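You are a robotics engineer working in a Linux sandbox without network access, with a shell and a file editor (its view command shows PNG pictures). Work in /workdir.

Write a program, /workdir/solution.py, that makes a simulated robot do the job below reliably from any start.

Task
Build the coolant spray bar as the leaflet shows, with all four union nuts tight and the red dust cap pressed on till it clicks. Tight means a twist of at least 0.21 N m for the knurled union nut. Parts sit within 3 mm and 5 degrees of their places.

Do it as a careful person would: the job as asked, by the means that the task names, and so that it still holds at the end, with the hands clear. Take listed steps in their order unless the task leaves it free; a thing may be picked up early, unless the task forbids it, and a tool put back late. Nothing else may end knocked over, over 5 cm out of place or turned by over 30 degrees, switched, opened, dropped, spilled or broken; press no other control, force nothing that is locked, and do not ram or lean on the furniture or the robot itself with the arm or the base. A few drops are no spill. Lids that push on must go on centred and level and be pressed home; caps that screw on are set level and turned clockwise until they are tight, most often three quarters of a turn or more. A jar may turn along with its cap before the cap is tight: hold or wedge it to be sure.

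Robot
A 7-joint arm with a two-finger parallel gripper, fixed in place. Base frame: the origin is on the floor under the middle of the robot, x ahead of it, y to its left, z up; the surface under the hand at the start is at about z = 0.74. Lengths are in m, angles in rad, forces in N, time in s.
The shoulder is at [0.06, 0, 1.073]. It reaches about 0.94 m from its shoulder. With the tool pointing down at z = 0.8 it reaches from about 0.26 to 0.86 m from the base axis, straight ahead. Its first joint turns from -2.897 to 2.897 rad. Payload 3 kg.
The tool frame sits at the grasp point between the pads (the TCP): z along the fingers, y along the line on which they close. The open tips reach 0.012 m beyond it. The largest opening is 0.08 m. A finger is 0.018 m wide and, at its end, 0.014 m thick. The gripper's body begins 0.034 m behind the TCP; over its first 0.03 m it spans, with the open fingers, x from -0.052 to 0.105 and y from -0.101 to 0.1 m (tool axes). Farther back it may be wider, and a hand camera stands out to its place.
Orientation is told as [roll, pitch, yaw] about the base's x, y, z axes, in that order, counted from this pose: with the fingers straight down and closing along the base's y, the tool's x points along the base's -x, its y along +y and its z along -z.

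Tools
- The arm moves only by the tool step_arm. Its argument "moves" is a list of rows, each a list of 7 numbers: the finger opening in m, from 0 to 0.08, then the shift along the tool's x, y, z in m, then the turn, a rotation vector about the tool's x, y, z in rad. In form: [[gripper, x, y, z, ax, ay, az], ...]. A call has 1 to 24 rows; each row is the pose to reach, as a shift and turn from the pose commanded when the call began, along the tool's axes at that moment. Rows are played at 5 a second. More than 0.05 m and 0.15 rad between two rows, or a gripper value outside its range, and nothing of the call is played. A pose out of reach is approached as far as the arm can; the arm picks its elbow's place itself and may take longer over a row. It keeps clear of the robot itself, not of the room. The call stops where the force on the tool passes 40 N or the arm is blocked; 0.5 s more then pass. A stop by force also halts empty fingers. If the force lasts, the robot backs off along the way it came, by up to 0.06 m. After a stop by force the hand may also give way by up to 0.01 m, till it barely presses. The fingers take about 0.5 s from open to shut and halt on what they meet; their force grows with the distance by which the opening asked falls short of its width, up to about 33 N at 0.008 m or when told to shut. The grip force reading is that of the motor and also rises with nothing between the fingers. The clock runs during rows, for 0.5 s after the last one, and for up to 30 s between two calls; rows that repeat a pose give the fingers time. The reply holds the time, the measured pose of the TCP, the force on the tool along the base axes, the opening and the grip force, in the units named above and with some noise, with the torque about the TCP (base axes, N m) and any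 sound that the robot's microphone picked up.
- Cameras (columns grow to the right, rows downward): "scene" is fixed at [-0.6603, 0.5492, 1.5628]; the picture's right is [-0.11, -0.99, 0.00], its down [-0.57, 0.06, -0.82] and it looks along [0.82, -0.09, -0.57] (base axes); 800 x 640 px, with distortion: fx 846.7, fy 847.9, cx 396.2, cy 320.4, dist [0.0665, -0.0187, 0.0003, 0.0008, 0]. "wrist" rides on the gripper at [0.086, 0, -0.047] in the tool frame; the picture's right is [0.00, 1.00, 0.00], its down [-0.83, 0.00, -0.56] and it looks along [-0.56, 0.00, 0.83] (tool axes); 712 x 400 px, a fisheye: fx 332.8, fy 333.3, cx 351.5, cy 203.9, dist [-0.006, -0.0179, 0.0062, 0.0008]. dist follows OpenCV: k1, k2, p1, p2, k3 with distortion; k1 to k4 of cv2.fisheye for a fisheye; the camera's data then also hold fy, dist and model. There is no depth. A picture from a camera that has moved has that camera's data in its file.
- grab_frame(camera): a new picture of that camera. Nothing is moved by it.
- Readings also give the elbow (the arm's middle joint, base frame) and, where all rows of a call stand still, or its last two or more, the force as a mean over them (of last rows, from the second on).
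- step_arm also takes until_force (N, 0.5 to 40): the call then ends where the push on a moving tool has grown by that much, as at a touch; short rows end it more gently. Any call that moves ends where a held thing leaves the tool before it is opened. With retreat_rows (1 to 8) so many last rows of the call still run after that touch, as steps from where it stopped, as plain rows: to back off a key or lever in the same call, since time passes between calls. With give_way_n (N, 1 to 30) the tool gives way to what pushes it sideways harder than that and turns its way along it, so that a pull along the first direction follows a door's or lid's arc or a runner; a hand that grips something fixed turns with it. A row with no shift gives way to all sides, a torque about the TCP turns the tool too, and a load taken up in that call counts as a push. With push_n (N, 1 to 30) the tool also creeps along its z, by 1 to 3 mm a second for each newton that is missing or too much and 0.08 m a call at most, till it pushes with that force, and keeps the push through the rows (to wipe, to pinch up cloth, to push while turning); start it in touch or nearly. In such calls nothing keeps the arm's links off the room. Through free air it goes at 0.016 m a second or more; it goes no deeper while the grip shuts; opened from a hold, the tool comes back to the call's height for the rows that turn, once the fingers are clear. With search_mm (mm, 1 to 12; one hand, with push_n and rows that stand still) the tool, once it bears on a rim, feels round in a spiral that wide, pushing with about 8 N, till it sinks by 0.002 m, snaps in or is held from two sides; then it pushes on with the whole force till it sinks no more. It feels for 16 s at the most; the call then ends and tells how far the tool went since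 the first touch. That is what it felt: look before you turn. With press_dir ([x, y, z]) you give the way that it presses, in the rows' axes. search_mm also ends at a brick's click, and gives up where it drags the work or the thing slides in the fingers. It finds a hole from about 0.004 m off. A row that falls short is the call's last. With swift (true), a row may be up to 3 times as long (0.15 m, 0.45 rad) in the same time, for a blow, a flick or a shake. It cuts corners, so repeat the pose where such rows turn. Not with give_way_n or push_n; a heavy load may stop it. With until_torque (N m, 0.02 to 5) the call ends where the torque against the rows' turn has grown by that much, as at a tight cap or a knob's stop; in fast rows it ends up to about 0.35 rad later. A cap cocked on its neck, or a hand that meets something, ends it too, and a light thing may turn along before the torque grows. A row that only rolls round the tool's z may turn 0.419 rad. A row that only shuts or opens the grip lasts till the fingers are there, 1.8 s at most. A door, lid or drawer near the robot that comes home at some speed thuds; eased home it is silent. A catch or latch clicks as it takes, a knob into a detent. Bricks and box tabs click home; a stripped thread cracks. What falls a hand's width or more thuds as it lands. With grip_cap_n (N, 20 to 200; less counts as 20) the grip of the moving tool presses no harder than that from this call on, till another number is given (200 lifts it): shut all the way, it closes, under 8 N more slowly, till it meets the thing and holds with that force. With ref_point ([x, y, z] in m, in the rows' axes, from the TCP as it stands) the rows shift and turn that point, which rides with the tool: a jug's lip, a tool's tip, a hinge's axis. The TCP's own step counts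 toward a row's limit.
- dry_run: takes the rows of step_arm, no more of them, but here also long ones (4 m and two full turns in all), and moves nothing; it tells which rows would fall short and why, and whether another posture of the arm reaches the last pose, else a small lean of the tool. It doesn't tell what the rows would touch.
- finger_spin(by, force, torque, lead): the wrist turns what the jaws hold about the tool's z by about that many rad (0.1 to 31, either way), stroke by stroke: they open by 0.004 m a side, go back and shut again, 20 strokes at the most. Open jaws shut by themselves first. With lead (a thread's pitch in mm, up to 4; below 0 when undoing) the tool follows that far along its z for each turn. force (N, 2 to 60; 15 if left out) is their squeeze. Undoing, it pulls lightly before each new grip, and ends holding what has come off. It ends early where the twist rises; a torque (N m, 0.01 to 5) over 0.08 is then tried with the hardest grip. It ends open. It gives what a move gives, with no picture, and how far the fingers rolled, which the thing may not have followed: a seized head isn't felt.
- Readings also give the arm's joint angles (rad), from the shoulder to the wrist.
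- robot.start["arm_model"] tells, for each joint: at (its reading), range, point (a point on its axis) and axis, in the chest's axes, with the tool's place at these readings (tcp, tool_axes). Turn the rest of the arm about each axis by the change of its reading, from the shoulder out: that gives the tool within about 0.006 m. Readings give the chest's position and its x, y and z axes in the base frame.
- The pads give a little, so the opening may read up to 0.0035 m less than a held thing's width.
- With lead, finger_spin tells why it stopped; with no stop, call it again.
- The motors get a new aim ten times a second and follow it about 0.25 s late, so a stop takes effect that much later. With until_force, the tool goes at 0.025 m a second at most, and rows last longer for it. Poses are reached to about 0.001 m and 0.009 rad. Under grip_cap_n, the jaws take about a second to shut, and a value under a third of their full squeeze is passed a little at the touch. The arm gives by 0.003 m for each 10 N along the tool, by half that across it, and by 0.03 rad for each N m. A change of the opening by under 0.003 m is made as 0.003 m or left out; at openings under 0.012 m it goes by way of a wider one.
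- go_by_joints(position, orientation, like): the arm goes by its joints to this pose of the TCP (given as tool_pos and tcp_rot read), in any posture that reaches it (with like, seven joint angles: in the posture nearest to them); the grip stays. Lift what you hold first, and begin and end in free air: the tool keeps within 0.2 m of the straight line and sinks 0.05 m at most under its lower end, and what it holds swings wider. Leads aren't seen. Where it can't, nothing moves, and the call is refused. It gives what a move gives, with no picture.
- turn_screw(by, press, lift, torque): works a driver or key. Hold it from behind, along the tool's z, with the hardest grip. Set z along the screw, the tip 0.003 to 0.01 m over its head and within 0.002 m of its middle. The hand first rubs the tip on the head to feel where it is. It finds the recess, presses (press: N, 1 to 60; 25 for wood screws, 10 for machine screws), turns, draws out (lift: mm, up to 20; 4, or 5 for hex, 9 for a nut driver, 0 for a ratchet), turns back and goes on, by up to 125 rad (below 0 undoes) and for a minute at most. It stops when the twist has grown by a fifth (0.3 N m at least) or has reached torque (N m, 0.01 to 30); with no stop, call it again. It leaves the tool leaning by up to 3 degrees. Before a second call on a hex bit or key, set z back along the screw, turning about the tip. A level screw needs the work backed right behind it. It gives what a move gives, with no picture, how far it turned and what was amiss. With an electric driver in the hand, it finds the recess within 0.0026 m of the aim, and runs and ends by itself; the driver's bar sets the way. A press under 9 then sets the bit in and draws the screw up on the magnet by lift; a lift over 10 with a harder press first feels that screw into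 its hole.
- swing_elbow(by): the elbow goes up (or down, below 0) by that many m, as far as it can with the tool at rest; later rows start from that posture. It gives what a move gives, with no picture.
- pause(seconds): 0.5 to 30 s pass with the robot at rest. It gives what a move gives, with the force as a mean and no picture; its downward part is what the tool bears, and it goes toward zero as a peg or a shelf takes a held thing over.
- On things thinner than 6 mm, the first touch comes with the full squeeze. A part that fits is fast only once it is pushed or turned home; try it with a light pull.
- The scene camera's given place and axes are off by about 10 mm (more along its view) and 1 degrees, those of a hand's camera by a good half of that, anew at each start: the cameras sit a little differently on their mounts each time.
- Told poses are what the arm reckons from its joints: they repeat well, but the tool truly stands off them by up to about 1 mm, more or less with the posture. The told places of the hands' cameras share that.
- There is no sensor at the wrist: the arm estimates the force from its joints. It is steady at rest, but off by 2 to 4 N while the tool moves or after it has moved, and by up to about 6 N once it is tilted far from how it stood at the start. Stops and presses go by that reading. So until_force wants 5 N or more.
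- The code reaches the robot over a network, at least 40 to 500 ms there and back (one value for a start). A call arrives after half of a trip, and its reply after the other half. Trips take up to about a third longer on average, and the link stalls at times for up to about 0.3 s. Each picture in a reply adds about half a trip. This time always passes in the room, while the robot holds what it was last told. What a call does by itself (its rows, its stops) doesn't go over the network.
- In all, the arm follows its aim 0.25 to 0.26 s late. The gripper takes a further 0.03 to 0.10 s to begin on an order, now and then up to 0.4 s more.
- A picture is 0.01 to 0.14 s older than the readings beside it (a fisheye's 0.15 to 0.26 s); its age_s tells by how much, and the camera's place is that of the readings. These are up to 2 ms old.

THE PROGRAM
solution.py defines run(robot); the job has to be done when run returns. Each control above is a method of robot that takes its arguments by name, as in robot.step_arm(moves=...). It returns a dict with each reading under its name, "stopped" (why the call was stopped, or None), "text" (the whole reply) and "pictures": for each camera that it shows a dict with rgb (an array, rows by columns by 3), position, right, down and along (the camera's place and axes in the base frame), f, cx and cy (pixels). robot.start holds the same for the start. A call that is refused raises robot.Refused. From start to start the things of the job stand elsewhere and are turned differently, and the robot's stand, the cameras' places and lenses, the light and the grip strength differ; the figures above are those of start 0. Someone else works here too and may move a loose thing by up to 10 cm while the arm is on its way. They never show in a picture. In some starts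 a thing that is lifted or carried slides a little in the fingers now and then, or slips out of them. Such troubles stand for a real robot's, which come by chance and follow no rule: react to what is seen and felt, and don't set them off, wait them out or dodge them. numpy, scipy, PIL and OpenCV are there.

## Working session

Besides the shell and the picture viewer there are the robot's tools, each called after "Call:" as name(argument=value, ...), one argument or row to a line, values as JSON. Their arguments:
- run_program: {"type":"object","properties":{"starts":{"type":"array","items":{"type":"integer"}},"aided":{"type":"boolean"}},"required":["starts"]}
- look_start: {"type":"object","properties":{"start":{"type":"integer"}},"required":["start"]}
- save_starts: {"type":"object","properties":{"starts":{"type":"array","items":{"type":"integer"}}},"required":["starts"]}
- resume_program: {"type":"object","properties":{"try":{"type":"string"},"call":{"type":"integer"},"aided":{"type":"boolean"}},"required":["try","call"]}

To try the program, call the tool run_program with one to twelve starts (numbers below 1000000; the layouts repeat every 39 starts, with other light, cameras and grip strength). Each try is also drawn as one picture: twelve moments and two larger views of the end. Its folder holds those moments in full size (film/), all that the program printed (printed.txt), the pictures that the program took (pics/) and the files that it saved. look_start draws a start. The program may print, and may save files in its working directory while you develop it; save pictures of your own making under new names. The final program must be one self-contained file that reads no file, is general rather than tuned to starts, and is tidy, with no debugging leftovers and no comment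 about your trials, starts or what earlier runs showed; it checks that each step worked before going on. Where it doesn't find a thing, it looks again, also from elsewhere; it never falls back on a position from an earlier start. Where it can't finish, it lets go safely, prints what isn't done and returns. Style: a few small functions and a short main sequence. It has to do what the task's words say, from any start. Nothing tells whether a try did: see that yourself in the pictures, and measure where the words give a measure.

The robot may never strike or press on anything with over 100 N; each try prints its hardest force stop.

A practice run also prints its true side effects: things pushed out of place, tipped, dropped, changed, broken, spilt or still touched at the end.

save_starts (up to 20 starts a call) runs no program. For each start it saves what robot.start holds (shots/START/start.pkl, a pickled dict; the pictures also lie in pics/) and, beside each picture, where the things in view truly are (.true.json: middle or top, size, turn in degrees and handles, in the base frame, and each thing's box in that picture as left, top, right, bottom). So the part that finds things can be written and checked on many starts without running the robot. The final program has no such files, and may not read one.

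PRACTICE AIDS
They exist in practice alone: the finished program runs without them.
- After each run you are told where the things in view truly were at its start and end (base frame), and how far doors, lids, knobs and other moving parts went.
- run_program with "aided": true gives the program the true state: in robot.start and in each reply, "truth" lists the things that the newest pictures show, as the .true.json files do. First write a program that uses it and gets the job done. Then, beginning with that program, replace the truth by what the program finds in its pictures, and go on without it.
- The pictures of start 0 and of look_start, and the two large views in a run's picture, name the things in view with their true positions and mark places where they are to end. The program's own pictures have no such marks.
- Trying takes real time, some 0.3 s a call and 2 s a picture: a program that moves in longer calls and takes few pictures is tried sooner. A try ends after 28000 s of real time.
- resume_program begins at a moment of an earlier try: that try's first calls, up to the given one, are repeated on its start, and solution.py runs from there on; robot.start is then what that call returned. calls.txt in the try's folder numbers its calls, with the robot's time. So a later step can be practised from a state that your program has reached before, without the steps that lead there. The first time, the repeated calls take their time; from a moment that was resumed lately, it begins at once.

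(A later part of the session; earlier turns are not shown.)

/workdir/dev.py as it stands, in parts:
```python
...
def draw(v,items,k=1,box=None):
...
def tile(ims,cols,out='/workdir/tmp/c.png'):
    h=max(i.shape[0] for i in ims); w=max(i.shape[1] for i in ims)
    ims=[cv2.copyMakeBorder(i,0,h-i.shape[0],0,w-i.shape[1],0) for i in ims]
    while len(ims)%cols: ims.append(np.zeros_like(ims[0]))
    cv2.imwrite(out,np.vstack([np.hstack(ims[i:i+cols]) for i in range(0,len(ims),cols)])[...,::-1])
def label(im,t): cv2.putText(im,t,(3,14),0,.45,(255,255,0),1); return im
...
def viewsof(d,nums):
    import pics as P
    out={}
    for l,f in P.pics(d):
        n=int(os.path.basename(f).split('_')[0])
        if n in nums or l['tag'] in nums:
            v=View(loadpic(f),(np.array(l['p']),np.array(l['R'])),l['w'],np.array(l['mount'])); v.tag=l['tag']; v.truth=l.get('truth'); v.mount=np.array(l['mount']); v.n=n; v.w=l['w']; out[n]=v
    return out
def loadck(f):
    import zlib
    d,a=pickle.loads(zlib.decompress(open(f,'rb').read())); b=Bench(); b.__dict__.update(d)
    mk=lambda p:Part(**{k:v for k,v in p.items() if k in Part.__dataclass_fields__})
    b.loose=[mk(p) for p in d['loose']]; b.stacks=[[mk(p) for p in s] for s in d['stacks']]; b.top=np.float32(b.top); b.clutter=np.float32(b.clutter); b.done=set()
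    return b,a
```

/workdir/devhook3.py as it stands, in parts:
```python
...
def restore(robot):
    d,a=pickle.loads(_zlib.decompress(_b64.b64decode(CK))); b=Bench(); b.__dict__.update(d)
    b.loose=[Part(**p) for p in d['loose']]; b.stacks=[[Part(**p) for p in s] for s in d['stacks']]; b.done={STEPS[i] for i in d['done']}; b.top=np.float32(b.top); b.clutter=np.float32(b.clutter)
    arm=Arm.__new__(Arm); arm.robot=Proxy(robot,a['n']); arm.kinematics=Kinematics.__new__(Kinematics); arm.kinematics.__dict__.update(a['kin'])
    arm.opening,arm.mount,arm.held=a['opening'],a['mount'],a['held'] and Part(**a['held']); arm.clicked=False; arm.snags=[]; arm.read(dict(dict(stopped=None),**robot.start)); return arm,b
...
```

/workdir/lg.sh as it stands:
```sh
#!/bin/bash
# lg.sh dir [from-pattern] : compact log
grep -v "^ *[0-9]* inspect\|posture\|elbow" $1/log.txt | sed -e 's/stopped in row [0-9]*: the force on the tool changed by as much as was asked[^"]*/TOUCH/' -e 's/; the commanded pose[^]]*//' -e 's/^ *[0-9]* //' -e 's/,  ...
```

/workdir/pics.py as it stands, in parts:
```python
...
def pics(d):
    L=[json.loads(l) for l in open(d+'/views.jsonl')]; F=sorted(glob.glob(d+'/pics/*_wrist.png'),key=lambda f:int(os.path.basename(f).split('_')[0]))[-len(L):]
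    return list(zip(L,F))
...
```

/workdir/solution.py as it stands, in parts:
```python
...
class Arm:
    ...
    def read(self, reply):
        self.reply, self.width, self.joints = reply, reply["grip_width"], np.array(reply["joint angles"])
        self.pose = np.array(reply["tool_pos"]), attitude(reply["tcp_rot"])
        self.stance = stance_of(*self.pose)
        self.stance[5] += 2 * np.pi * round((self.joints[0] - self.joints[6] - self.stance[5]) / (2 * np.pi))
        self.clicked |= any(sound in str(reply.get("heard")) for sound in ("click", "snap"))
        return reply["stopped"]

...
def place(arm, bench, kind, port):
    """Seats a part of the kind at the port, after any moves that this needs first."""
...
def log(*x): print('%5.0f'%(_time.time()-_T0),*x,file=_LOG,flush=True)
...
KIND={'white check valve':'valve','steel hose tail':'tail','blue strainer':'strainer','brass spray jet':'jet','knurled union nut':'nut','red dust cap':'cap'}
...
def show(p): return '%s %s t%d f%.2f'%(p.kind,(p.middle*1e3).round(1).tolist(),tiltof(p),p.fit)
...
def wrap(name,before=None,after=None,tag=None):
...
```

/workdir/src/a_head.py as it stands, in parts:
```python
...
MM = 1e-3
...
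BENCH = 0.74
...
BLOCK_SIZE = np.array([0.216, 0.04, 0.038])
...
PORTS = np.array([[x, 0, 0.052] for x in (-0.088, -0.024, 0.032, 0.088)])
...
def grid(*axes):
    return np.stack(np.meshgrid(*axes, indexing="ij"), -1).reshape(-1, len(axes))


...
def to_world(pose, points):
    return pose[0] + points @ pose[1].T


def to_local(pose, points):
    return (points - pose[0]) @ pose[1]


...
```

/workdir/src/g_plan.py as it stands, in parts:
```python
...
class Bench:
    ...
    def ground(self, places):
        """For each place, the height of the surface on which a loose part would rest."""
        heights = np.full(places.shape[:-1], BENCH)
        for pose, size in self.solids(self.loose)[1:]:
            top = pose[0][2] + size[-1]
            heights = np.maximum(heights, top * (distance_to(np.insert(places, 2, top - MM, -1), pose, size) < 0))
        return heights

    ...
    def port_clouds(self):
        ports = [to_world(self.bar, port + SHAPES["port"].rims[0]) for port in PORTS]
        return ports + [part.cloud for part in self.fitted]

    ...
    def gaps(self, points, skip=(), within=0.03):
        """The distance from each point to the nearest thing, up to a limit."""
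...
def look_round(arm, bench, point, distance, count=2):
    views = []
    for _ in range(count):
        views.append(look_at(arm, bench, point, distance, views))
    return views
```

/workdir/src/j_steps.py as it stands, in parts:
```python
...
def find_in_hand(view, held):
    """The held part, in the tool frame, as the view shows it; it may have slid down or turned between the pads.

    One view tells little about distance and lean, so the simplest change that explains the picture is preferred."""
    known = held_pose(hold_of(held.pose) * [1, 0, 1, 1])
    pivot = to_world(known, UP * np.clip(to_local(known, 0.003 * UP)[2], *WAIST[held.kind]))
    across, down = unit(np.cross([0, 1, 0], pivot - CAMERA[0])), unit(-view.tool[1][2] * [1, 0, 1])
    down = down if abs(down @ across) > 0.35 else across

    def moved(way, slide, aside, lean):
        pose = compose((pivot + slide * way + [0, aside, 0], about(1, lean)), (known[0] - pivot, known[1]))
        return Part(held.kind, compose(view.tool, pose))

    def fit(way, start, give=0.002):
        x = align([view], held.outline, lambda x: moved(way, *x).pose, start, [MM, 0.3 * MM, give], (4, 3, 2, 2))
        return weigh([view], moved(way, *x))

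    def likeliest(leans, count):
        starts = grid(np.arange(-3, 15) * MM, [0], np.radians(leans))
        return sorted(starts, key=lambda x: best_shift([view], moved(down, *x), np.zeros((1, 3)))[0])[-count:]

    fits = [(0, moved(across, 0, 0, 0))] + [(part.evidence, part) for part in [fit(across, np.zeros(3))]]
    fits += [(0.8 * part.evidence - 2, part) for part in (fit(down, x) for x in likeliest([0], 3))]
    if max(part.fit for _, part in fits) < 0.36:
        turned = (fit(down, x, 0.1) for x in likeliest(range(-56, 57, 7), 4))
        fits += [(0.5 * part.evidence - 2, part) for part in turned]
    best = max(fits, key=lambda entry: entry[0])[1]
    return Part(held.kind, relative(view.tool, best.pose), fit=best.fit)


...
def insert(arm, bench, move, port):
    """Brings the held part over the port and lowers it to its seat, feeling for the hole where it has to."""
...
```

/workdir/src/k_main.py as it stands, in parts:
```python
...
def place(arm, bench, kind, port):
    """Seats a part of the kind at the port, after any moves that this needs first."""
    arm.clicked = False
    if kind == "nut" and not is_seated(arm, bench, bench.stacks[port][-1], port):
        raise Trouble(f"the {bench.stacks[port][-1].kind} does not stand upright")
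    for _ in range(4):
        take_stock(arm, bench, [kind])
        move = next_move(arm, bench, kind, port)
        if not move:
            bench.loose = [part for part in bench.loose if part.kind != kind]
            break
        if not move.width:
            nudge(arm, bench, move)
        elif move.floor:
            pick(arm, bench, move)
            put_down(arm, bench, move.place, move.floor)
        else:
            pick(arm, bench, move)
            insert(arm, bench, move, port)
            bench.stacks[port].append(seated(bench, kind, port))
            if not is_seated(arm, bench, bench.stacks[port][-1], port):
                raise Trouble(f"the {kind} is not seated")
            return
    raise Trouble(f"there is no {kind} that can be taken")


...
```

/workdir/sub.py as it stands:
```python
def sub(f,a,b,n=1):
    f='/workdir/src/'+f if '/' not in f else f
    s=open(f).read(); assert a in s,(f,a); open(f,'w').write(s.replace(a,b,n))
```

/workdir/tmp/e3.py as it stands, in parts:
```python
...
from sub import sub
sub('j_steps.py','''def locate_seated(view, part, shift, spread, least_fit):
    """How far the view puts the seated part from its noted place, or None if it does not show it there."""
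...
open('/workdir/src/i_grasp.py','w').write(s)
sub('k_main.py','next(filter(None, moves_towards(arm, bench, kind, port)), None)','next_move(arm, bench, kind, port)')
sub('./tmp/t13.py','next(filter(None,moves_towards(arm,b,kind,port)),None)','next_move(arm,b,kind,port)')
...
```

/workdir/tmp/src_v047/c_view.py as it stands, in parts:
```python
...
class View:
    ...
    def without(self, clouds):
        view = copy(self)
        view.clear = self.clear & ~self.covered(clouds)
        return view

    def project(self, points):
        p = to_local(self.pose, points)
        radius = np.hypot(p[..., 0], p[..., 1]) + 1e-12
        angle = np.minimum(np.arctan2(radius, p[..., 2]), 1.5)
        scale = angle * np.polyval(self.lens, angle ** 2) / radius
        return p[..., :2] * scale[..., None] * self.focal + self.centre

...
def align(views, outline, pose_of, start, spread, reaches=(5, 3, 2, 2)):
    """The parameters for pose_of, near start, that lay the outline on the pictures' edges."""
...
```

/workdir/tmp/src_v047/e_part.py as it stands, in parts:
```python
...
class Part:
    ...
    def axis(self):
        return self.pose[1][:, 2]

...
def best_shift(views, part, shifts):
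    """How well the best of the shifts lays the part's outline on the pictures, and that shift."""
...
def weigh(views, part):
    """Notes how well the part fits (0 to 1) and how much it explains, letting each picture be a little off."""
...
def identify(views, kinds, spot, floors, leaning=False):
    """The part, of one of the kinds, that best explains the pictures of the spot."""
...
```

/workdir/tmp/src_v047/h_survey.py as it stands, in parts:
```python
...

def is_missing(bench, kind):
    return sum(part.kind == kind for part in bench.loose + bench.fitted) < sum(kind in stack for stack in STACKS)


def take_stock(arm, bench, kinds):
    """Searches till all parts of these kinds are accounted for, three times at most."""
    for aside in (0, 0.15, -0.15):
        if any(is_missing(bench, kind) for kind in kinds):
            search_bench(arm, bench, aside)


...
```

```bash
cd /workdir; cat sub.py dev.py; cat tmp/t30.py; cat pics.py; ./lg.sh runs/048_start67 | tail -60
```

```text
def sub(f,a,b,n=1):
    f='/workdir/src/'+f if '/' not in f else f
    s=open(f).read(); assert a in s,(f,a); open(f,'w').write(s.replace(a,b,n))
import json,pickle,glob,os,sys,time
import numpy as np, cv2
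np.set_printoptions(precision=4,suppress=True,linewidth=200)
for _f in sorted(glob.glob('/workdir/src/[a-y]_*.py')): exec(compile(open(_f).read(),_f,'exec'))
def loadpic(f):
    d=json.load(open(f[:-4]+'.json')); d['rgb']=cv2.imread(f)[...,::-1].copy(); return d
def toolof(p):
    R=Rotation.from_matrix(np.array([p['right'],p['down'],p['along']]).T@CAMERA[1].T).as_matrix(); return np.array(p['position'])-R@CAMERA[0],R
def loadview(f,mount=np.zeros(6),opening=.08):
    p=loadpic(f); return View(p,toolof(p),opening,mount)
def loadrun(d,mount=None,tags=None):
    """views logged by devhook"""
    L=[json.loads(l) for l in open(d+'/views.jsonl')]; F=sorted(glob.glob(d+'/pics/*_wrist.png'),key=lambda f:int(os.path.basename(f).split('_')[0]))[1:]
    if mount is None: mount=np.array(L[-1]['mount'])
    out=[]
    for l,f in zip(L,F):
        if tags and l['tag'] not in tags: continue
        v=View(loadpic(f),(np.array(l['p']),np.array(l['R'])),l['w'],mount); v.tag=l['tag']; v.file=f; v.truth=l.get('truth'); out.append(v)
    return out
def draw(v,items,k=1,box=None):
    im=np.clip(v.image,0,255).astype(np.uint8); o=np.zeros(2)
    if box is not None:
        x,y,h=map(int,box); im=cv2.getRectSubPix(im,(2*h+1,2*h+1),(x,y)); o=np.array([x-h,y-h])
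    im=cv2.resize(im,None,fx=k,fy=k,interpolation=cv2.INTER_CUBIC)
    for outline,pose,*col in items:
        P=outline(to_local(pose,v.pose[0]))[0]
        for q in v.project(to_world(pose,P)):
            if abs(q).max()<2000: cv2.circle(im,tuple(np.int32(((q-o+.5)*k-.5)*16)),12,col[0] if col else (255,0,255),-1,16,4)
    return im
def tile(ims,cols,out='/workdir/tmp/c.png'):
    h=max(i.shape[0] for i in ims); w=max(i.shape[1] for i in ims)
    ims=[cv2.copyMakeBorder(i,0,h-i.shape[0],0,w-i.shape[1],0) for i in ims]
    while len(ims)%cols: ims.append(np.zeros_like(ims[0]))
    cv2.imwrite(out,np.vstack([np.hstack(ims[i:i+cols]) for i in range(0,len(ims),cols)])[...,::-1])
def label(im,t): cv2.putText(im,t,(3,14),0,.45,(255,255,0),1); return im
KIND={'white check valve':'valve','steel hose tail':'tail','blue strainer':'strainer','brass spray jet':'jet','knurled union nut':'nut','red dust cap':'cap'}
def truepart(t):
    k=KIND[t['name']]; tilt=np.radians(t['tilt']); az=np.radians(t['yaw']+90); c=t['centre']
    if t['tilt']==0: floor=t['foot_top_z'][0]
    else: floor=BENCH if c[2]<.76 else BENCH+.018
    sunk=STEM[k] if t['tilt']==0 and .742<floor<.757 else 0
    if sunk: floor=BENCH+.018-sunk
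    return Part(k,rest_pose(k,floor,c[0],c[1],az,tilt),sunk),(floor,c[0],c[1],az,tilt)
def instances(runs):
    out=[]
    for d in runs:
        V=loadrun(d); s=int(d.split('start')[1])%39
        P=[t for t in json.load(open(f'/workdir/shots/{s}/pics/000_scene.true.json'))['things'] if t['size'][0]<.05]; P.sort(key=lambda t:-bearing_of(np.array(t['centre'])))
        for i,t in enumerate(P):
            W=[v for v in V if v.tag=='p%d'%i]
            if len(W)==2 and any(u['name']==t['name'] and np.linalg.norm(np.subtract(u['centre'],t['centre']))<.003 for u in W[1].truth): out.append((t,W,d))
    return out
def loadbench(d):
    V=loadrun(d); b=Bench(); P=[v for v in V if v.tag=='pan']; C=[v for v in V if v.tag=='cal']
    s=int(d.split('start')[1])%39; B=json.load(open(f'/workdir/shots/{s}/pics/000_scene.true.json'))['things'][0]
    b.bar,m,q=calibrate(C,[[*B['centre'][:2],np.radians(B['yaw'])]],np.zeros(6))
    for v in V: v.set_mount(m)
    b.boards=[flat_pose(*f[0]) for f in find_boards(P)]; b.leaflet=flat_pose(*find_leaflet(P)[0]); b.top=find_bench_top(P)
    return b,V
def unpickle(d):
    D=pickle.load(open(d+'/bench.pkl','rb')); b=Bench(); b.__dict__.update(D); b.clutter=b.clutter if isinstance(b.clutter,np.ndarray) else Bench().clutter; b.loose=[Part(**p) for p in D['loose']]; b.stacks=[[Part(**p) for p in s] for s in D['stacks']]; return b
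class FakeArm(Arm):
    def __init__(self,s=0):
        self.snags=[]; self.held=None; self.width=.08
        st=pickle.load(open(f'/workdir/shots/{s}/start.pkl','rb')); self.kinematics=Kinematics(st); self.opening=.08; self.stance=np.array([.45,.3,1,0,0,.6])
def spotof(v): return np.array([float(x) for x in v.tag.split()[1:]])
def viewsof(d,nums):
    import pics as P
    out={}
    for l,f in P.pics(d):
        n=int(os.path.basename(f).split('_')[0])
        if n in nums or l['tag'] in nums:
            v=View(loadpic(f),(np.array(l['p']),np.array(l['R'])),l['w'],np.array(l['mount'])); v.tag=l['tag']; v.truth=l.get('truth'); v.mount=np.array(l['mount']); v.n=n; v.w=l['w']; out[n]=v
    return out
def loadck(f):
    import zlib
    d,a=pickle.loads(zlib.decompress(open(f,'rb').read())); b=Bench(); b.__dict__.update(d)
    mk=lambda p:Part(**{k:v for k,v in p.items() if k in Part.__dataclass_fields__})
    b.loose=[mk(p) for p in d['loose']]; b.stacks=[[mk(p) for p in s] for s in d['stacks']]; b.top=np.float32(b.top); b.clutter=np.float32(b.clutter); b.done=set()
    return b,a
import sys; sys.path.insert(0,'/workdir')
from dev import *
d='runs/048_start67'; b,a=loadck(d+'/ck_477.bin')
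for nums in ([523,527],[747,750],[972,975]):
    V=[v.without(b.port_clouds()) for v in viewsof(d,nums).values()]; t0=time.time(); out=[]
    for x,y in grid(np.arange(-.024,.025,.016)+PORTS[0][0],np.arange(-.032,.033,.016)):
        spot=to_world(b.bar,np.array([x,y,0]))[:2]
        floors=np.unique(b.ground(spot+grid([-.014,.014],[-.014,.014])))
        out+=[identify(V,['tail'],spot,floors,l) for l in (False,True)]
    out.sort(key=lambda p:-p.evidence)
    print(nums,round(time.time()-t0),[((p.middle*1e3).round().tolist(),round(np.degrees(np.arccos(p.axis[2]))),round(p.fit,2),round(p.evidence)) for p in out[:5]],flush=True)
import json,glob,os,sys
def pics(d):
    L=[json.loads(l) for l in open(d+'/views.jsonl')]; F=sorted(glob.glob(d+'/pics/*_wrist.png'),key=lambda f:int(os.path.basename(f).split('_')[0]))[-len(L):]
    return list(zip(L,F))
if __name__=='__main__':
    print(' '.join('%s:%s'%(os.path.basename(f).split('_')[0],l['tag'][:5]) for l,f in pics(sys.argv[1]) if l['tag'] in sys.argv[2:]))
  ! place Trouble('there is no tail that can be taken')
BACK_OFF 1725.6
  done back_off None
REVIEW 1729.6
PERCH tail [] last f0.20  TRUE [377.0,587.0,798.0] t31
IS_SEATED 1743.0
  port [-0.1,0.4,0.0]
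  seated valve  [-0.0,0.2,0.1] f0.36  TRUE [364.0,598.0,790.0] t0
  port [-0.3,0.0,-0.2]
  seated valve  [-0.1,0.1,0.1] f0.57  TRUE [364.0,598.0,790.0] t0
  done review None
CK 916 ('place','tail',0)
search
search
search
  ! place Trouble('there is no tail that can be taken')
BACK_OFF 2113.4
  done back_off None
REVIEW 2117.4
PERCH tail [] last f0.22  TRUE [377.0,587.0,798.0] t31
IS_SEATED 2131.6
  port [-0.2,0.2,-0.0]
  seated valve  [-0.0,0.1,0.2] f0.44  TRUE [364.0,598.0,790.0] t0
  done review None
CK 1124 ('place','tail',0)
search
search
search
  ! place Trouble('there is no tail that can be taken')
BACK_OFF 2473.4
  done back_off None
REVIEW 2477.5
PERCH tail [] last f0.23  TRUE [377.0,587.0,798.0] t31
IS_SEATED 2492.5
  port [-0.2,0.3,0.2]
  seated valve  [-0.1,0.1,0.2] f0.45  TRUE [364.0,598.0,790.0] t0
  done review None
CK 1322 ('place','tail',0)
search
search
search
  ! place Trouble('there is no tail that can be taken')
BACK_OFF 2882.6
  done back_off None
REVIEW 2886.4
PERCH tail [] last f0.17  TRUE [377.0,587.0,798.0] t31
IS_SEATED 2899.5
  port [-0.2,0.3,0.3]
  seated valve  [0.1,0.2,0.1] f0.36  TRUE [364.0,598.0,790.0] t0
  port [-0.4,-0.0,-0.1]
  seated valve  [-0.2,0.1,0.1] f0.60  TRUE [364.0,598.0,790.0] t0
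  done review None
CK 1545 ('place','tail',0)
search
search
search
  ! place Trouble('there is no tail that can be taken')
BACK_OFF 3268.1
  done back_off None
end 3273.5
```

```bash
cd /workdir; cat > tmp/t31.py <<'E'
import sys; sys.path.insert(0,'/workdir')
from dev import *
d='runs/048_start67'; b,a=loadck(d+'/ck_477.bin')
V=viewsof(d,[523,527,747,750,972,975])
ims=[]
for n,v in V.items():
    c=v.project(np.array([.372,.59,.795]))
    ims.append(label(draw(v,[],3,(*c,70)),str(n)))
tile(ims,3)
print([t for t in V[523].truth if 'tail' in t['name']])
print(b.bar, to_local(b.bar,np.array([.377,.587,.798])))
E
python3 tmp/t31.py; python3 pics.py runs/048_start67 search study look_at pan find_perched | cut -c1-1500; python3 - <<'E'
import sys; sys.path.insert(0,'/workdir')
import pics,os
print(' '.join('%s:%s'%(os.path.basename(f).split('_')[0],l['tag'][:6]) for l,f in pics.pics('/workdir/runs/048_start67'))[:2500])
E
```

```text
[{'name': 'steel hose tail', 'centre': [0.377, 0.587, 0.798], 'size': [0.018, 0.018, 0.043], 'yaw': -92.0, 'tilt': 31, 'foot_top_z': [0.773, 0.823]}]
(array([0.2832, 0.5635, 0.7398]), array([[-0.9199,  0.3921,  0.    ],
       [-0.3921, -0.9199,  0.    ],
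       [ 0.    ,  0.    ,  1.    ]])) [-0.0955  0.0152  0.0582]
018:pan 022:pan 027:pan 032:pan 037:pan
005:first 010:first 014:first 018:pan 022:pan 027:pan 032:pan 037:pan 041:cal 045:cal 050:cal 056:cal 060:cal 064:cal 068:cal 072:cal 079:mid 082:mid 086:mid 089:mid 093:mid 096:mid 100:mid 103:mid 107:mid 110:mid 114:i -0.0 119:i -0.0 122:i 0.01 127:i 0.01 130:i 0.04 134:i 0.04 137:i 0.06 142:i 0.06 145:i 0.08 149:i 0.08 152:i 0.13 157:i 0.13 160:i 0.16 165:i 0.16 168:i 0.36 173:i 0.36 176:i 0.37 179:i 0.37 183:i 0.41 188:i 0.41 192:i 0.62 196:i 0.62 199:i 0.53 203:i 0.53 207:i 0.89 212:i 0.89 216:pick 228:aim 235:is_sea 238:pick 249:aim 257:is_sea 261:pick 270:aim 279:is_sea 282:pick 297:i 0.11 302:i 0.11 305:pick 318:aim 325:is_sea 328:pick 340:aim 346:is_sea 349:is_sea 354:is_sea 357:is_sea 360:is_sea 364:is_sea 367:perch 372:perch 375:is_sea 381:mid 384:mid 387:mid 390:mid 393:mid 398:mid 401:mid 404:mid 407:mid 410:mid 413:mid 417:mid 422:mid 425:mid 428:i 0.31 432:i 0.31 435:i 0.22 439:i 0.22 443:i 0.36 446:i 0.36 449:i 0.89 453:i 0.89 457:pick 472:i 0.11 476:i 0.11 479:pick 491:aim 494:aim 502:is_sea 507:is_sea 510:is_sea 513:is_sea 517:is_sea 520:is_sea 523:perch 527:perch 530:is_sea 536:mid 539:mid 542:mid 545:mid 548:mid 551:mid 554:mid 557:mid 560:mid 563:mid 566:mid 570:mid 574:mid 577:mid 580:i 0.23 583:i 0.23 586:i 0.36 589:i 0.36 592:i 0.33 597:i 0.33 600:i 0.89 604:i 0.89 609:mid 612:mid 615:mid 619:mid 622:mid 625:mid 630:mid 634:mid 638:mid 642:mid 645:mid 648:mid 651:mid 654:mid 657:i 0.36 661:i 0.36 665:i 0.24 668:i 0.24 671:i 0.90 674:i 0.90 681:mid 684:mid 687:mid 690:mid 693:mid 696:mid 699:mid 703:mid 706:mid 709:mid 712:mid 715:mid 718:mid 721:mid 724:i 0.23 728:i 0.23 731:i 0.36 735:i 0.36 739:i 0.89 743:i 0.89 747:perch 750:perch 753:is_sea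 756:is_sea 762:mid 765:mid 768:mid 772:mid 776:mid 780:mid 783:mid 786:mid 789:mid 792:mid 795:mid 799:mid 803:mid 806:mid 809:i 0.22 812:i 0.22 816:i 0.36 819:i 0.36 822:i 0.89 826:i 0.89 832:mid 835:mid 838:mid 841:mid 844:mid 847:mid 851:mid 855:mid 858:mid 863:mid 866:mid 869:mid 872:mid 875:mid 879:i 0.21 882:i 0.21 885:i 0.36 888:i 0.36 892:i 0.25 896:i 0.25 899:i 0.90 902:i 0.90 910:mid 914:mid 918:mid 922:mid 926:mid 929:mid 932:mid 935:mid 938:mid 941:mid 944:mid 947:mid 951:mid 954:mid 958:i 0.36 961:i 0.36 964:i 0.89 968:i 0.89 972:perch 975:perch 978:is_sea 981:is_sea 987:mid 990:mid 993:mid 997:mid 1000:mid 1004:mid 1007:mid 1010:mid 1013:mid 1016:mid 1019:mid 1022:mid 1026:mid 1029:mid 1032:i 0.36 1036:i 0.36 1039:i 0.34 1042:i 0.34 1045:i 0.89 1050:i 0.89 1057:mid 1060:mid 1063
```

View /workdir/tmp/c.png

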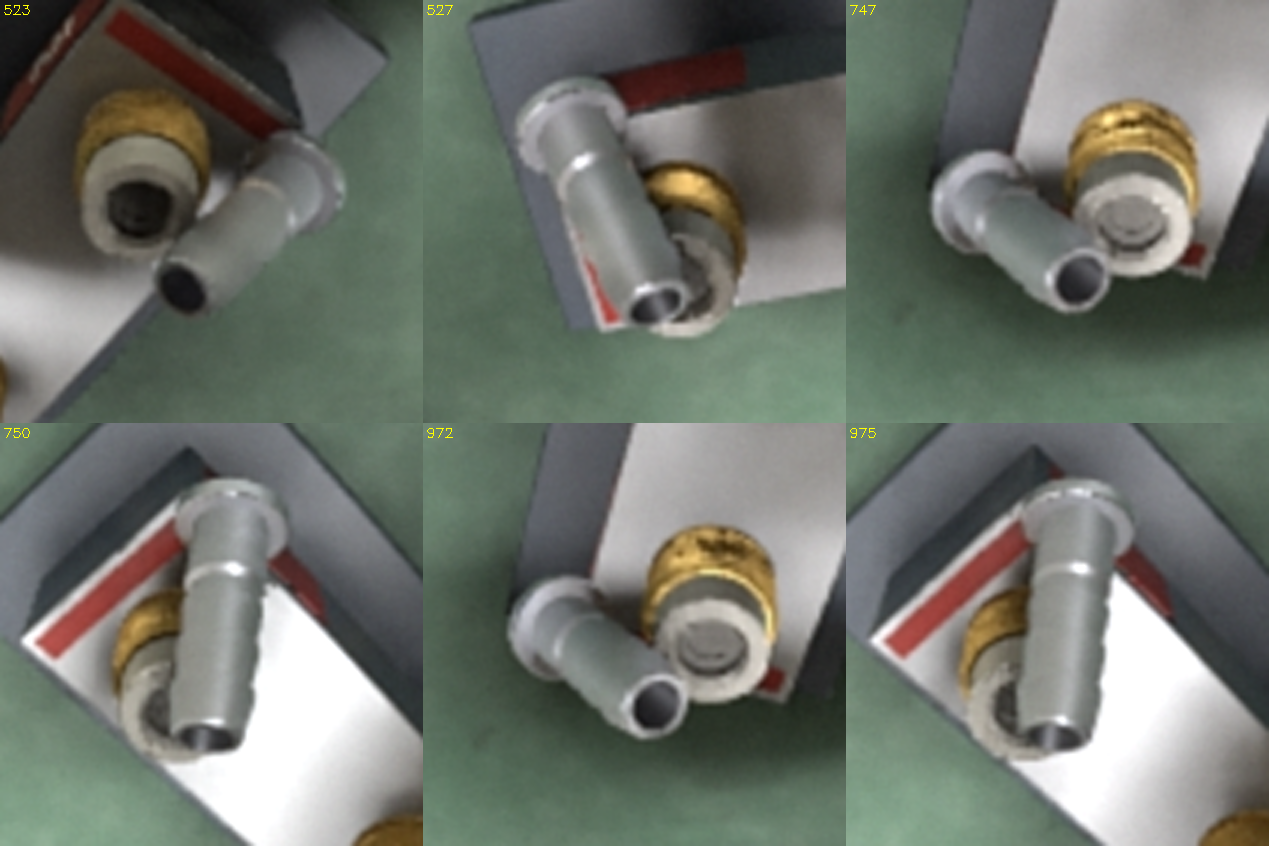

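```bash
cd /workdir; cat > tmp/t32.py <<'E'
import sys; sys.path.insert(0,'/workdir')
from dev import *
d='runs/048_start67'; b,a=loadck(d+'/ck_477.bin')
ims=[]
for nums in ([523,527],[747,750]):
  V0=list(viewsof(d,nums).values())
  for name,V in (('raw',V0),('mask',[v.without(b.port_clouds()) for v in V0])):
    for floors in ([.773],[.778],[.748,.778]):
        t0=time.time(); p=identify(V,['tail'],np.array([.377,.587]),floors,True)
        print(nums,name,floors,(p.middle*1e3).round(),round(np.degrees(np.arccos(p.axis[2]))),round(p.fit,2),round(p.evidence),round(time.time()-t0,2))
        if floors==[.773]: ims+=[draw(v,[(p.outline,p.pose)],2,(*v.project(np.array([.372,.59,.795])),70)) for v in V]
tile(ims,4)
E
python3 tmp/t32.py
```

```text
[523, 527] raw [0.773] [379. 586. 796.] 29 0.37 40 0.31
[523, 527] raw [0.778] [377. 587. 798.] 31 0.54 92 0.32
[523, 527] raw [0.748, 0.778] [377. 587. 798.] 31 0.54 92 0.55
[523, 527] mask [0.773] [379. 586. 796.] 29 0.43 45 0.32
[523, 527] mask [0.778] [377. 587. 798.] 31 0.51 65 0.32
[523, 527] mask [0.748, 0.778] [377. 587. 798.] 31 0.51 65 0.59
[747, 750] raw [0.773] [378. 586. 796.] 31 0.47 73 0.34
[747, 750] raw [0.778] [377. 587. 798.] 31 0.63 120 0.34
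[747, 750] raw [0.748, 0.778] [377. 587. 798.] 31 0.63 120 0.55
[747, 750] mask [0.773] [378. 586. 796.] 31 0.48 68 0.31
[747, 750] mask [0.778] [377. 587. 798.] 31 0.61 93 0.31
[747, 750] mask [0.748, 0.778] [377. 587. 798.] 31 0.61 93 0.55
```

View /workdir/tmp/c.png

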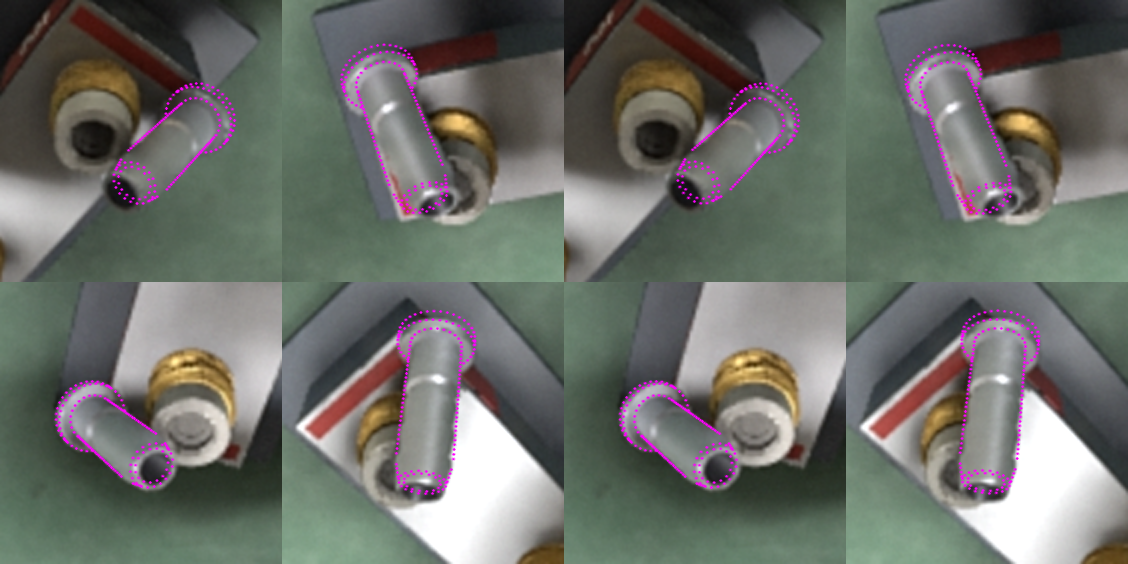

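```bash
cd /workdir; cat devhook3.py; cat tmp/x9.py; cat ck.sh mk.sh; cat > tmp/t33.py <<'E'
import sys; sys.path.insert(0,'/workdir')
from dev import *
d='runs/048_start67'; b,a=loadck(d+'/ck_477.bin')
for nums in ([523,527],[747,750],[367,372]):
  V=[v.without(b.port_clouds()) for v in viewsof(d,nums).values()]
  for kind in ('tail','valve','nut','cap'):
    t0=time.time(); out=[]
    for spot in to_world(b.bar,PORTS[0]+.015*grid(range(-2,3),range(-2,3),[0])):
        floors=np.unique(b.ground(spot[:2]+.005*grid(range(-2,3),range(-2,3)))); floors=floors[floors<.79]
        out+=[identify(V,[kind],spot[:2],floors,l) for l in (False,True)]
    out.sort(key=lambda p:-p.fit)
    print(nums,kind,round(time.time()-t0),[((to_local(b.bar,p.middle)*1e3).round().astype(int).tolist(),round(np.degrees(np.arccos(p.axis[2]))),float(round(p.fit,2)),round(p.evidence)) for p in out[:4]],flush=True)
E
python3 tmp/t33.py
```

```text
def _tr(arm,kind,near):
    T=[t for t in (getattr(arm,'truth',None) or []) if KIND.get(t['name'])==kind]
    if not T: return ''
    t=min(T,key=lambda t:np.linalg.norm(np.subtract(t['centre'],near))); return ' TRUE %s t%s'%((np.array(t['centre'])*1e3).round(1).tolist(),t['tilt'])
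_ARM=[None]
def mm(x): return (np.array(x)*1e3).round(1).tolist()
wrap('pick',tag='pick',before=lambda arm,b,m:log('PICK',show(m.part),'->',m.floor or 'port','w%.1f'%(m.width*1e3),'pitch',np.degrees([m.pick[4],m.place[4]]).round(),'t',arm.reply['time_s']),after=lambda r,arm,*a:log('  picked',mm(arm.held.pose[0]),round(np.degrees(hold_of(arm.held.pose)[3])),brief(arm)))
wrap('refit',after=lambda r,v,p:log('  refit',show(r),_tr(_ARM[0],r.kind,r.middle)))
wrap('find_in_hand',after=lambda r,v,h:log('  inhand',mm(r.pose[0]),np.degrees(hold_of(r.pose)[3]).round(1),'f%.2f'%r.fit,mm(to_world(v.tool,r.middle)),_tr(_ARM[0],r.kind,to_world(v.tool,r.middle))))
wrap('locate_port',after=lambda r,v,b,p:log('  port',mm(r)))
_LW=[None]; wrap('weigh',after=lambda r,*a:_LW.__setitem__(0,r))
wrap('locate_seated',after=lambda r,v,p,sh,*a:log('  seated',p.kind,'NO' if r[1]<.33 else '',mm(_LW[0].pose[0]-p.pose[0]-sh),'f%.2f'%_LW[0].fit,_tr(_ARM[0],p.kind,p.middle)))
_TW=[]; wrap('stroke',after=lambda r,*a:_TW.append(int(r)))
wrap('spin_range',after=lambda r,*a:log('  spin',r[0].round(3),round(r[1],2)))
wrap('let_go',before=lambda *a:(_TW and log('  twists',_TW),_TW.clear()))
wrap('berth_for',after=lambda r,b,h:log('berth',place_of(h),place_of(r),reach_of(to_world(r,PORTS))))
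wrap('take_aim',tag='aim',after=lambda r,arm,*a:log('  aim',mm(r[:3]),np.degrees(r[3:]).round(1)))
wrap('find_perched',tag='perch',after=lambda r,arm,b,k,p:log('PERCH',k,[show(x) for x in b.perched(p)],'last f%.2f'%_LW[0].fit,_tr(arm,k,seated(b,k,p).middle)))
for _n in ('insert','is_seated','tighten','press','put_down','back_off','review','drag_bar','nudge'): wrap(_n,tag=_n,before=lambda arm,*a,n=_n:log(n.upper(),arm.reply['time_s']),after=lambda r,arm,*a,n=_n:log('  done',n,r))
_lower=Arm.lower
def _lower2(self,h,f,*a):
    r=_lower(self,h,f,*a); log('  lower %.4f left %.1f'%(h,r*1e3),brief(self)); return r
Arm.lower=_lower2
_read=Arm.read
def _read2(self,reply):
    r=_read(self,reply); _ARM[0]=self; t=reply.get('text','')
    if any(k in t for k in ('rolled','felt','sank','slid','left the')) or (r and 'touch' not in r and 'grown' not in r and 'torque grew' not in r and 'changed by as much' not in r): log('  >',brief(self))
    return r
Arm.read=_read2

import zlib as _zlib, base64 as _b64
CK=None; MAXT=3800; MAXTROUBLE=7; _NT=[0]
class Abort(BaseException): pass
class Proxy:
    def __init__(s,r,n=0): s._r=r; s.n=n
    def __getattr__(s,k):
        v=getattr(s._r,k)
        if k in('start','Refused') or not callable(v): return v
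        def f(*a,**kw):
            s.n+=1; r=v(*a,**kw)
            if 'heard' in r.get('text',''): log('  HEARD',s.n,k,[l for l in r['text'].split('\n') if 'heard' in l],[x for x in r if 'hear' in x or 'sound' in x])
            if r.get('time_s',0)>MAXT: raise Abort('time')
            return r
        return f
def _pd(p): return None if p is None else dict(p.__dict__)
def checkpoint(arm,bench,what=''):
    d=dict(bench.__dict__); d['loose']=[_pd(p) for p in bench.loose]; d['stacks']=[[_pd(p) for p in s] for s in bench.stacks]
    d['done']=[STEPS.index(x) for x in bench.done]
    for k in('top','clutter'): d[k]=np.float16(d[k])
    a=dict(kin=arm.kinematics.__dict__,opening=arm.opening,mount=arm.mount,held=_pd(arm.held),n=arm.robot.n)
    open('ck_%d.bin'%arm.robot.n,'wb').write(_zlib.compress(pickle.dumps((d,a)))); log('CK',arm.robot.n,what)
def restore(robot):
    d,a=pickle.loads(_zlib.decompress(_b64.b64decode(CK))); b=Bench(); b.__dict__.update(d)
    b.loose=[Part(**p) for p in d['loose']]; b.stacks=[[Part(**p) for p in s] for s in d['stacks']]; b.done={STEPS[i] for i in d['done']}; b.top=np.float32(b.top); b.clutter=np.float32(b.clutter)
    arm=Arm.__new__(Arm); arm.robot=Proxy(robot,a['n']); arm.kinematics=Kinematics.__new__(Kinematics); arm.kinematics.__dict__.update(a['kin'])
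    arm.opening,arm.mount,arm.held=a['opening'],a['mount'],a['held'] and Part(**a['held']); arm.clicked=False; arm.snags=[]; arm.read(dict(dict(stopped=None),**robot.start)); return arm,b
for _n in('place','tighten','press'): wrap(_n,before=lambda arm,b,k,p,n=_n:checkpoint(arm,b,(n,k,p)))
wrap('drag_bar',before=lambda arm,b,*a:checkpoint(arm,b,'drag'))
_names=[a.__name__ for a,_,_ in STEPS]
for _n in set(_names): globals()[_n].__name__=_n
STEPS=[(globals()[n],k,p) for n,(_,k,p) in zip(_names,STEPS)]
def _cnt(*a):
    _NT[0]+=1
    if _NT[0]>MAXTROUBLE: raise Abort('troubles')
wrap('review',before=_cnt)
_run=run
def main(robot):
    if CK: work(*restore(robot))
    else: _run(Proxy(robot))
def run(robot):
    try: main(robot)
    except Abort as e: print('ABORT',e)
    except Exception as e: log(traceback.format_exc()); print('CRASH',repr(e))
    log('end',_ARM[0].reply['time_s'])
def main(robot):
    arm,b=restore(robot)
    try: place(arm,b,'jet',3)
    except Trouble as e: print(e)
    pan(arm,[.5,.9])
#!/bin/bash
# ck.sh runs/X/ck_N.bin [more dev files]: dev build that resumes from a checkpoint
cd /workdir; echo "CK='$(base64 -w0 $1)'" > tmp/ckdata.py; shift; ./mk.sh tmp/ckdata.py "$@"
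#!/bin/bash
cd /workdir; ./build.sh devhook.py devhook2.py devhook3.py "$@"
[523, 527] tail 21 [([-96, 15, 58], 31, 0.52, 67), ([-96, 15, 58], 30, 0.51, 63), ([-95, -12, 22], 113, 0.31, 17), ([-96, 27, 29], 157, 0.31, 14)]
[523, 527] valve 18 [([-98, 18, 52], 152, 0.36, 24), ([-102, -8, 16], 76, 0.34, 29), ([-113, -14, 8], 76, 0.32, 14), ([-113, -27, 8], 76, 0.32, 13)]
[523, 527] nut 31 [([-99, -5, 25], 108, 0.3, 25), ([-50, 0, 55], 113, 0.28, 34), ([-105, -7, 25], 111, 0.27, 13), ([-115, -9, 23], 90, 0.26, 5)]
[523, 527] cap 18 [([-87, 23, 20], 110, 0.29, 34), ([-92, 4, 17], 90, 0.27, 7), ([-91, 15, 17], 90, 0.26, 1), ([-84, 12, 21], 46, 0.24, 9)]
[747, 750] tail 21 [([-96, 16, 58], 31, 0.61, 93), ([-96, 15, 58], 31, 0.6, 92), ([-117, 15, 26], 49, 0.33, 26), ([-87, -16, 30], 14, 0.32, 26)]
[747, 750] valve 18 [([-78, 33, 46], 76, 0.3, 23), ([-110, -18, 8], 76, 0.3, 41), ([-75, 33, 46], 76, 0.28, 21), ([-112, -16, 16], 76, 0.28, 35)]
[747, 750] nut 31 [([-71, 31, 23], 90, 0.31, 41), ([-68, 8, 23], 90, 0.3, 41), ([-79, 31, 23], 90, 0.29, 38), ([-64, 8, 23], 90, 0.29, 34)]
[747, 750] cap 19 [([-101, 6, 50], 59, 0.32, 14), ([-95, -17, 17], 90, 0.31, 17), ([-99, 10, 50], 67, 0.27, 6), ([-102, 8, 47], 90, 0.25, 1)]
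[367, 372] tail 22 [([-95, 14, 21], 71, 0.35, 26), ([-95, -1, 24], 71, 0.33, 26), ([-97, -1, 46], 96, 0.33, 25), ([-77, -1, 46], 96, 0.3, 16)]
[367, 372] valve 18 [([-80, -6, 46], 71, 0.48, 52), ([-65, -5, 47], 71, 0.38, 35), ([-94, -14, 16], 76, 0.37, 38), ([-65, -6, 47], 71, 0.37, 34)]
[367, 372] nut 31 [([-96, 9, 23], 90, 0.43, 80), ([-87, 9, 23], 90, 0.41, 76), ([-79, 8, 23], 90, 0.4, 72), ([-79, -2, 55], 110, 0.37, 61)]
[367, 372] cap 18 [([-104, 11, 21], 68, 0.31, 15), ([-93, 2, 47], 0, 0.01, 1), ([-114, -28, 9], 90, 0.0, 0), ([-116, -23, 21], 26, 0.0, 0)]
```

```bash
cd /workdir; ls runs/048_start67/ck_*; python3 - <<'E'
from sub import sub
sub('j_steps.py','''it may have slid down or turned between the pads.

    One view tells little about distance and lean, so the simplest change that explains the picture is preferred."""''','''it may have slid down between the pads.

    One view tells little about distance, so the simplest change that explains the picture is preferred."""''')
sub('j_steps.py','''    def fit(way, start, give=0.002):
        x = align([view], held.outline, lambda x: moved(way, *x).pose, start, [MM, 0.3 * MM, give], (4, 3, 2, 2))
        return weigh([view], moved(way, *x))

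    def likeliest(leans, count):
        starts = grid(np.arange(-3, 15) * MM, [0], np.radians(leans))
        return sorted(starts, key=lambda x: best_shift([view], moved(down, *x), np.zeros((1, 3)))[0])[-count:]

    fits = [(0, moved(across, 0, 0, 0))] + [(part.evidence, part) for part in [fit(across, np.zeros(3))]]
    fits += [(0.8 * part.evidence - 2, part) for part in (fit(down, x) for x in likeliest([0], 3))]
    if max(part.fit for _, part in fits) < 0.36:
        turned = (fit(down, x, 0.1) for x in likeliest(range(-56, 57, 7), 4))
        fits += [(0.5 * part.evidence - 2, part) for part in turned]
''','''    def fit(way, slide):
        x = align([view], held.outline, lambda x: moved(way, *x).pose, [slide, 0, 0], spread, (4, 3, 2, 2))
        return weigh([view], moved(way, *x))

    slides = sorted(np.arange(-3, 15) * MM, key=lambda x: best_shift([view], moved(down, x, 0, 0), np.zeros((1, 3)))[0])
    fits = [(0, moved(across, 0, 0, 0))] + [(part.evidence, part) for part in [fit(across, 0)]]
    fits += [(0.8 * part.evidence - 2, part) for part in (fit(down, slide) for slide in slides[-3:])]
''')
sub('j_steps.py','''    down = down if abs(down @ across) > 0.35 else across
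''','''    down, spread = down if abs(down @ across) > 0.35 else across, [MM, 0.3 * MM, 0.002]
''')
sub('h_survey.py','''def is_missing(bench, kind):''','''def tries_at(views, bench, kind, spot):
    """The best fits of a part that lies or leans at this spot of the bar, in the views that have it in sight."""
    for floor in (floor for floor in bench.floors(spot) if floor < BENCH + BLOCK_SIZE[2] + MM):
        sights = [np.linspace([*spot, floor + 0.015], view.pose[0], 40) for view in views]
        open_views = [view for view, sight in zip(views, sights) if bench.gaps(sight).min() > 0]
        if len(open_views) > 1:
            yield from (identify(open_views, [kind], spot, [floor], leaning) for leaning in (False, True))


def search_bar(arm, bench, kind):
    """Tries the part's shape all over the bar, where its colour may not stand out."""
    found = []
    for port in PORTS:
        views = look_round(arm, bench, to_world(bench.bar, port), 0.16, 4)
        views = [view.without(bench.port_clouds()) for view in views]
        for spot in to_world(bench.bar, port + 0.015 * grid(range(-2, 3), range(-2, 3), [0]))[:, :2]:
            found += [part for part in tries_at(views, bench, kind, spot) if bench.gaps(part.cloud).min() > -0.003]
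    bench.loose += sorted((part for part in found if part.fit > 0.38), key=lambda part: part.evidence)[-1:]


def is_missing(bench, kind):''')
sub('k_main.py','''        take_stock(arm, bench, [kind])
''','''        take_stock(arm, bench, [kind])
        if is_missing(bench, kind):
            search_bar(arm, bench, kind)
''')
E
cat devhook.py devhook2.py
```

```text
runs/048_start67/ck_1124.bin
runs/048_start67/ck_1322.bin
runs/048_start67/ck_1545.bin
runs/048_start67/ck_176.bin
runs/048_start67/ck_197.bin
runs/048_start67/ck_218.bin
runs/048_start67/ck_238.bin
runs/048_start67/ck_281.bin
runs/048_start67/ck_328.bin
runs/048_start67/ck_477.bin
runs/048_start67/ck_696.bin
runs/048_start67/ck_916.bin

# ===== dev hook =====
import json as _json, time as _time
np.set_printoptions(precision=4,suppress=True,linewidth=200)
_LOG=open('log.txt','w'); _VJ=open('views.jsonl','w'); TAG=['']; _T0=_time.time()
def log(*x): print('%5.0f'%(_time.time()-_T0),*x,file=_LOG,flush=True)
_look=Arm.look
def _look2(self):
    self.read(self.robot.pause(seconds=0.5))
    r=self.robot.grab_frame(camera="wrist"); self.truth=r.get('truth')
    _VJ.write(_json.dumps(dict(tag=TAG[0],p=self.pose[0].tolist(),R=self.pose[1].tolist(),w=self.width,mount=list(self.mount),truth=r.get('truth')))+'\n'); _VJ.flush()
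    return View(r["pictures"]["wrist"], self.pose, self.width, self.mount)
Arm.look=_look2
_follow=Arm.follow
def _follow2(self,corners,*a):
    s0=self.stance; ok=_follow(self,corners,*a); stances=np.array(corners)
    q,room=self.kinematics.solve(stances[-1:]); e=(self.pose[0]-stances[-1,:3])*1e3
    if not ok: log('  SHORT from',s0.round(3),'to',stances[-1].round(3),'at',self.stance.round(3),'q',self.joints.round(2),[l[:200] for l in self.reply['text'].split('\n') if 'short' in l or 'reach' in l])
    elif abs(q[0]-self.joints).max()>.9 or abs(e).max()>3: log('  posture',len(stances),stances[-1].round(2),'err',e.round(1),'q',self.joints.round(2),'plan',q[0].round(2))
    return ok
_unflip=Arm.unflip
def _unflip2(self):
    log('  UNFLIP',self.stance.round(3),self.joints.round(2)); _unflip(self); log('  unflipped',self.stance.round(3),self.joints.round(2))
Arm.unflip=_unflip2
Arm.follow=_follow2
_le=Arm.lift_elbow
def _le2(self):
    q=self.joints.copy(); p=self.pose[0].copy(); t=self.reply['time_s']; _le(self)
    if (q!=self.joints).any(): log('  elbow',q.round(2),self.joints.round(2),((self.pose[0]-p)*1e3).round(1),round(self.reply['time_s']-t,1))
Arm.lift_elbow=_le2
import pickle, traceback
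KIND={'white check valve':'valve','steel hose tail':'tail','blue strainer':'strainer','brass spray jet':'jet','knurled union nut':'nut','red dust cap':'cap'}
def tiltof(p): return round(float(np.degrees(np.arccos(np.clip(p.axis[2],-1,1)))))
def show(p): return '%s %s t%d f%.2f'%(p.kind,(p.middle*1e3).round(1).tolist(),tiltof(p),p.fit)
def brief(arm):
    r=arm.reply; extra=[l[:150] for l in r['text'].split('\n') if l and not l.startswith(('time_s','tool_pos','tcp_rot','contact_f','wrist_t','grip_','joint','elbow','chest','truth','stops so','mean force'))]
    return f"t{r['time_s']} {r['tool_pos']} F{r['contact_force']} w{r['grip_width']} {extra}"
def dump(bench,name='bench.pkl'):
    d=dict(bench.__dict__); d['loose']=[p.__dict__ for p in bench.loose]; d['stacks']=[[p.__dict__ for p in s] for s in bench.stacks]
    d['done']=[]
    pickle.dump(d,open(name,'wb'))
def wrap(name,before=None,after=None,tag=None):
    f=globals()[name]
    def g(*a,**k):
        old=TAG[0]
        if tag: TAG[0]=tag(*a) if callable(tag) else tag
        if before: before(*a)
        try: r=f(*a,**k)
        except Exception as e:
            if not getattr(e,'_l',0): e._l=1; log('  !',name,repr(e)[:200])
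            raise
        finally: TAG[0]=old
        if after: after(r,*a)
        return r
    globals()[name]=g
wrap('find_bar',tag='first'); wrap('survey',tag='pan'); wrap('search_bench',tag='mid',before=lambda *a:log('search'),after=lambda r,arm,b,*a:dump(b))
wrap('study_bar',tag='cal',after=lambda r,arm,b,v:log('bar',place_of(b.bar),(arm.mount*1e3).round(1)))
wrap('inspect',tag=lambda arm,b,c:'i %.4f %.4f'%tuple(c),after=lambda r,arm,b,c:log('inspect',c,[show(p) for p in b.loose if np.linalg.norm(p.middle[:2]-c)<.055]))
_travel=travel
def travel(arm,bench,goal):
    try: _travel(arm,bench,goal)
    except Trouble: log('  ! travel',arm.stance.round(4).tolist(),goal.round(4).tolist(),arm.opening); dump(bench,'fail.pkl'); raise
```

```bash
cd /workdir; cat >> devhook3.py <<'E'
wrap('search_bar',tag='bar',before=lambda arm,b,k:log('SEARCH_BAR',k,arm.reply['time_s']),after=lambda r,arm,b,k:log('  bar gives',[show(p) for p in b.loose if p.kind==k],[(t['centre'],t['tilt']) for t in (arm.truth or []) if KIND.get(t['name'])==k]))
E
cat > tmp/x10.py <<'E'
def take_stock(arm,bench,kinds): pass
def main(robot):
    arm,b=restore(robot)
    try: place(arm,b,'tail',0)
    except Trouble as e: print(e)
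E
./ck.sh runs/048_start67/ck_696.bin tmp/x10.py; python3 -c "import ast;ast.parse(open('solution.py').read())"; grep -n "CK" runs/048_start67/log.txt
```

```text
1844 solution.py
25:  399 CK 176 ('place', 'valve', 0)
26:  399 PICK valve [16.2, 585.1, 751.0] t0 f0.65 -> port w17.0 pitch [0. 0.] t 359.6
41:  428 CK 197 ('place', 'strainer', 1)
42:  428 PICK strainer [64.9, 532.9, 751.0] t0 f0.59 -> port w17.0 pitch [0. 0.] t 403.0
57:  459 CK 218 ('place', 'strainer', 2)
58:  459 PICK strainer [-21.4, 633.3, 751.0] t0 f0.58 -> port w17.0 pitch [ 0. -0.] t 440.7
75:  492 CK 238 ('place', 'strainer', 3)
76:  494 PICK strainer [133.5, 549.6, 748.2] t76 f0.53 -> 0.758 w17.0 pitch [28. 28.] t 479.8
86:  533 PICK strainer [115.5, 614.6, 766.2] t76 f0.41 -> port w17.0 pitch [ 24. -52.] t 528.5
104:  569 CK 281 ('place', 'tail', 0)
105:  569 PICK tail [81.0, 760.0, 775.5] t0 f0.75 -> port w11.0 pitch [0. 0.] t 572.3
125:  607 BACK_OFF 623.3
143:  632 CK 328 ('place', 'tail', 0)
151:  743 PICK tail [324.1, 687.0, 747.7] t96 f0.33 -> 0.758 w43.7 pitch [9. 9.] t 796.9
161:  778 PICK tail [117.6, 633.1, 765.7] t96 f0.51 -> port w11.0 pitch [-20.  76.] t 847.9
187:  833 BACK_OFF 910.0
205:  858 CK 477 ('place', 'tail', 0)
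226: 1148 BACK_OFF 1321.5
237: 1167 CK 696 ('place', 'tail', 0)
264: 1438 BACK_OFF 1725.6
275: 1456 CK 916 ('place', 'tail', 0)
298: 1714 BACK_OFF 2113.4
307: 1729 CK 1124 ('place', 'tail', 0)
326: 1982 BACK_OFF 2473.4
335: 1999 CK 1322 ('place', 'tail', 0)
357: 2291 BACK_OFF 2882.6
370: 2316 CK 1545 ('place', 'tail', 0)
389: 2564 BACK_OFF 3268.1
```

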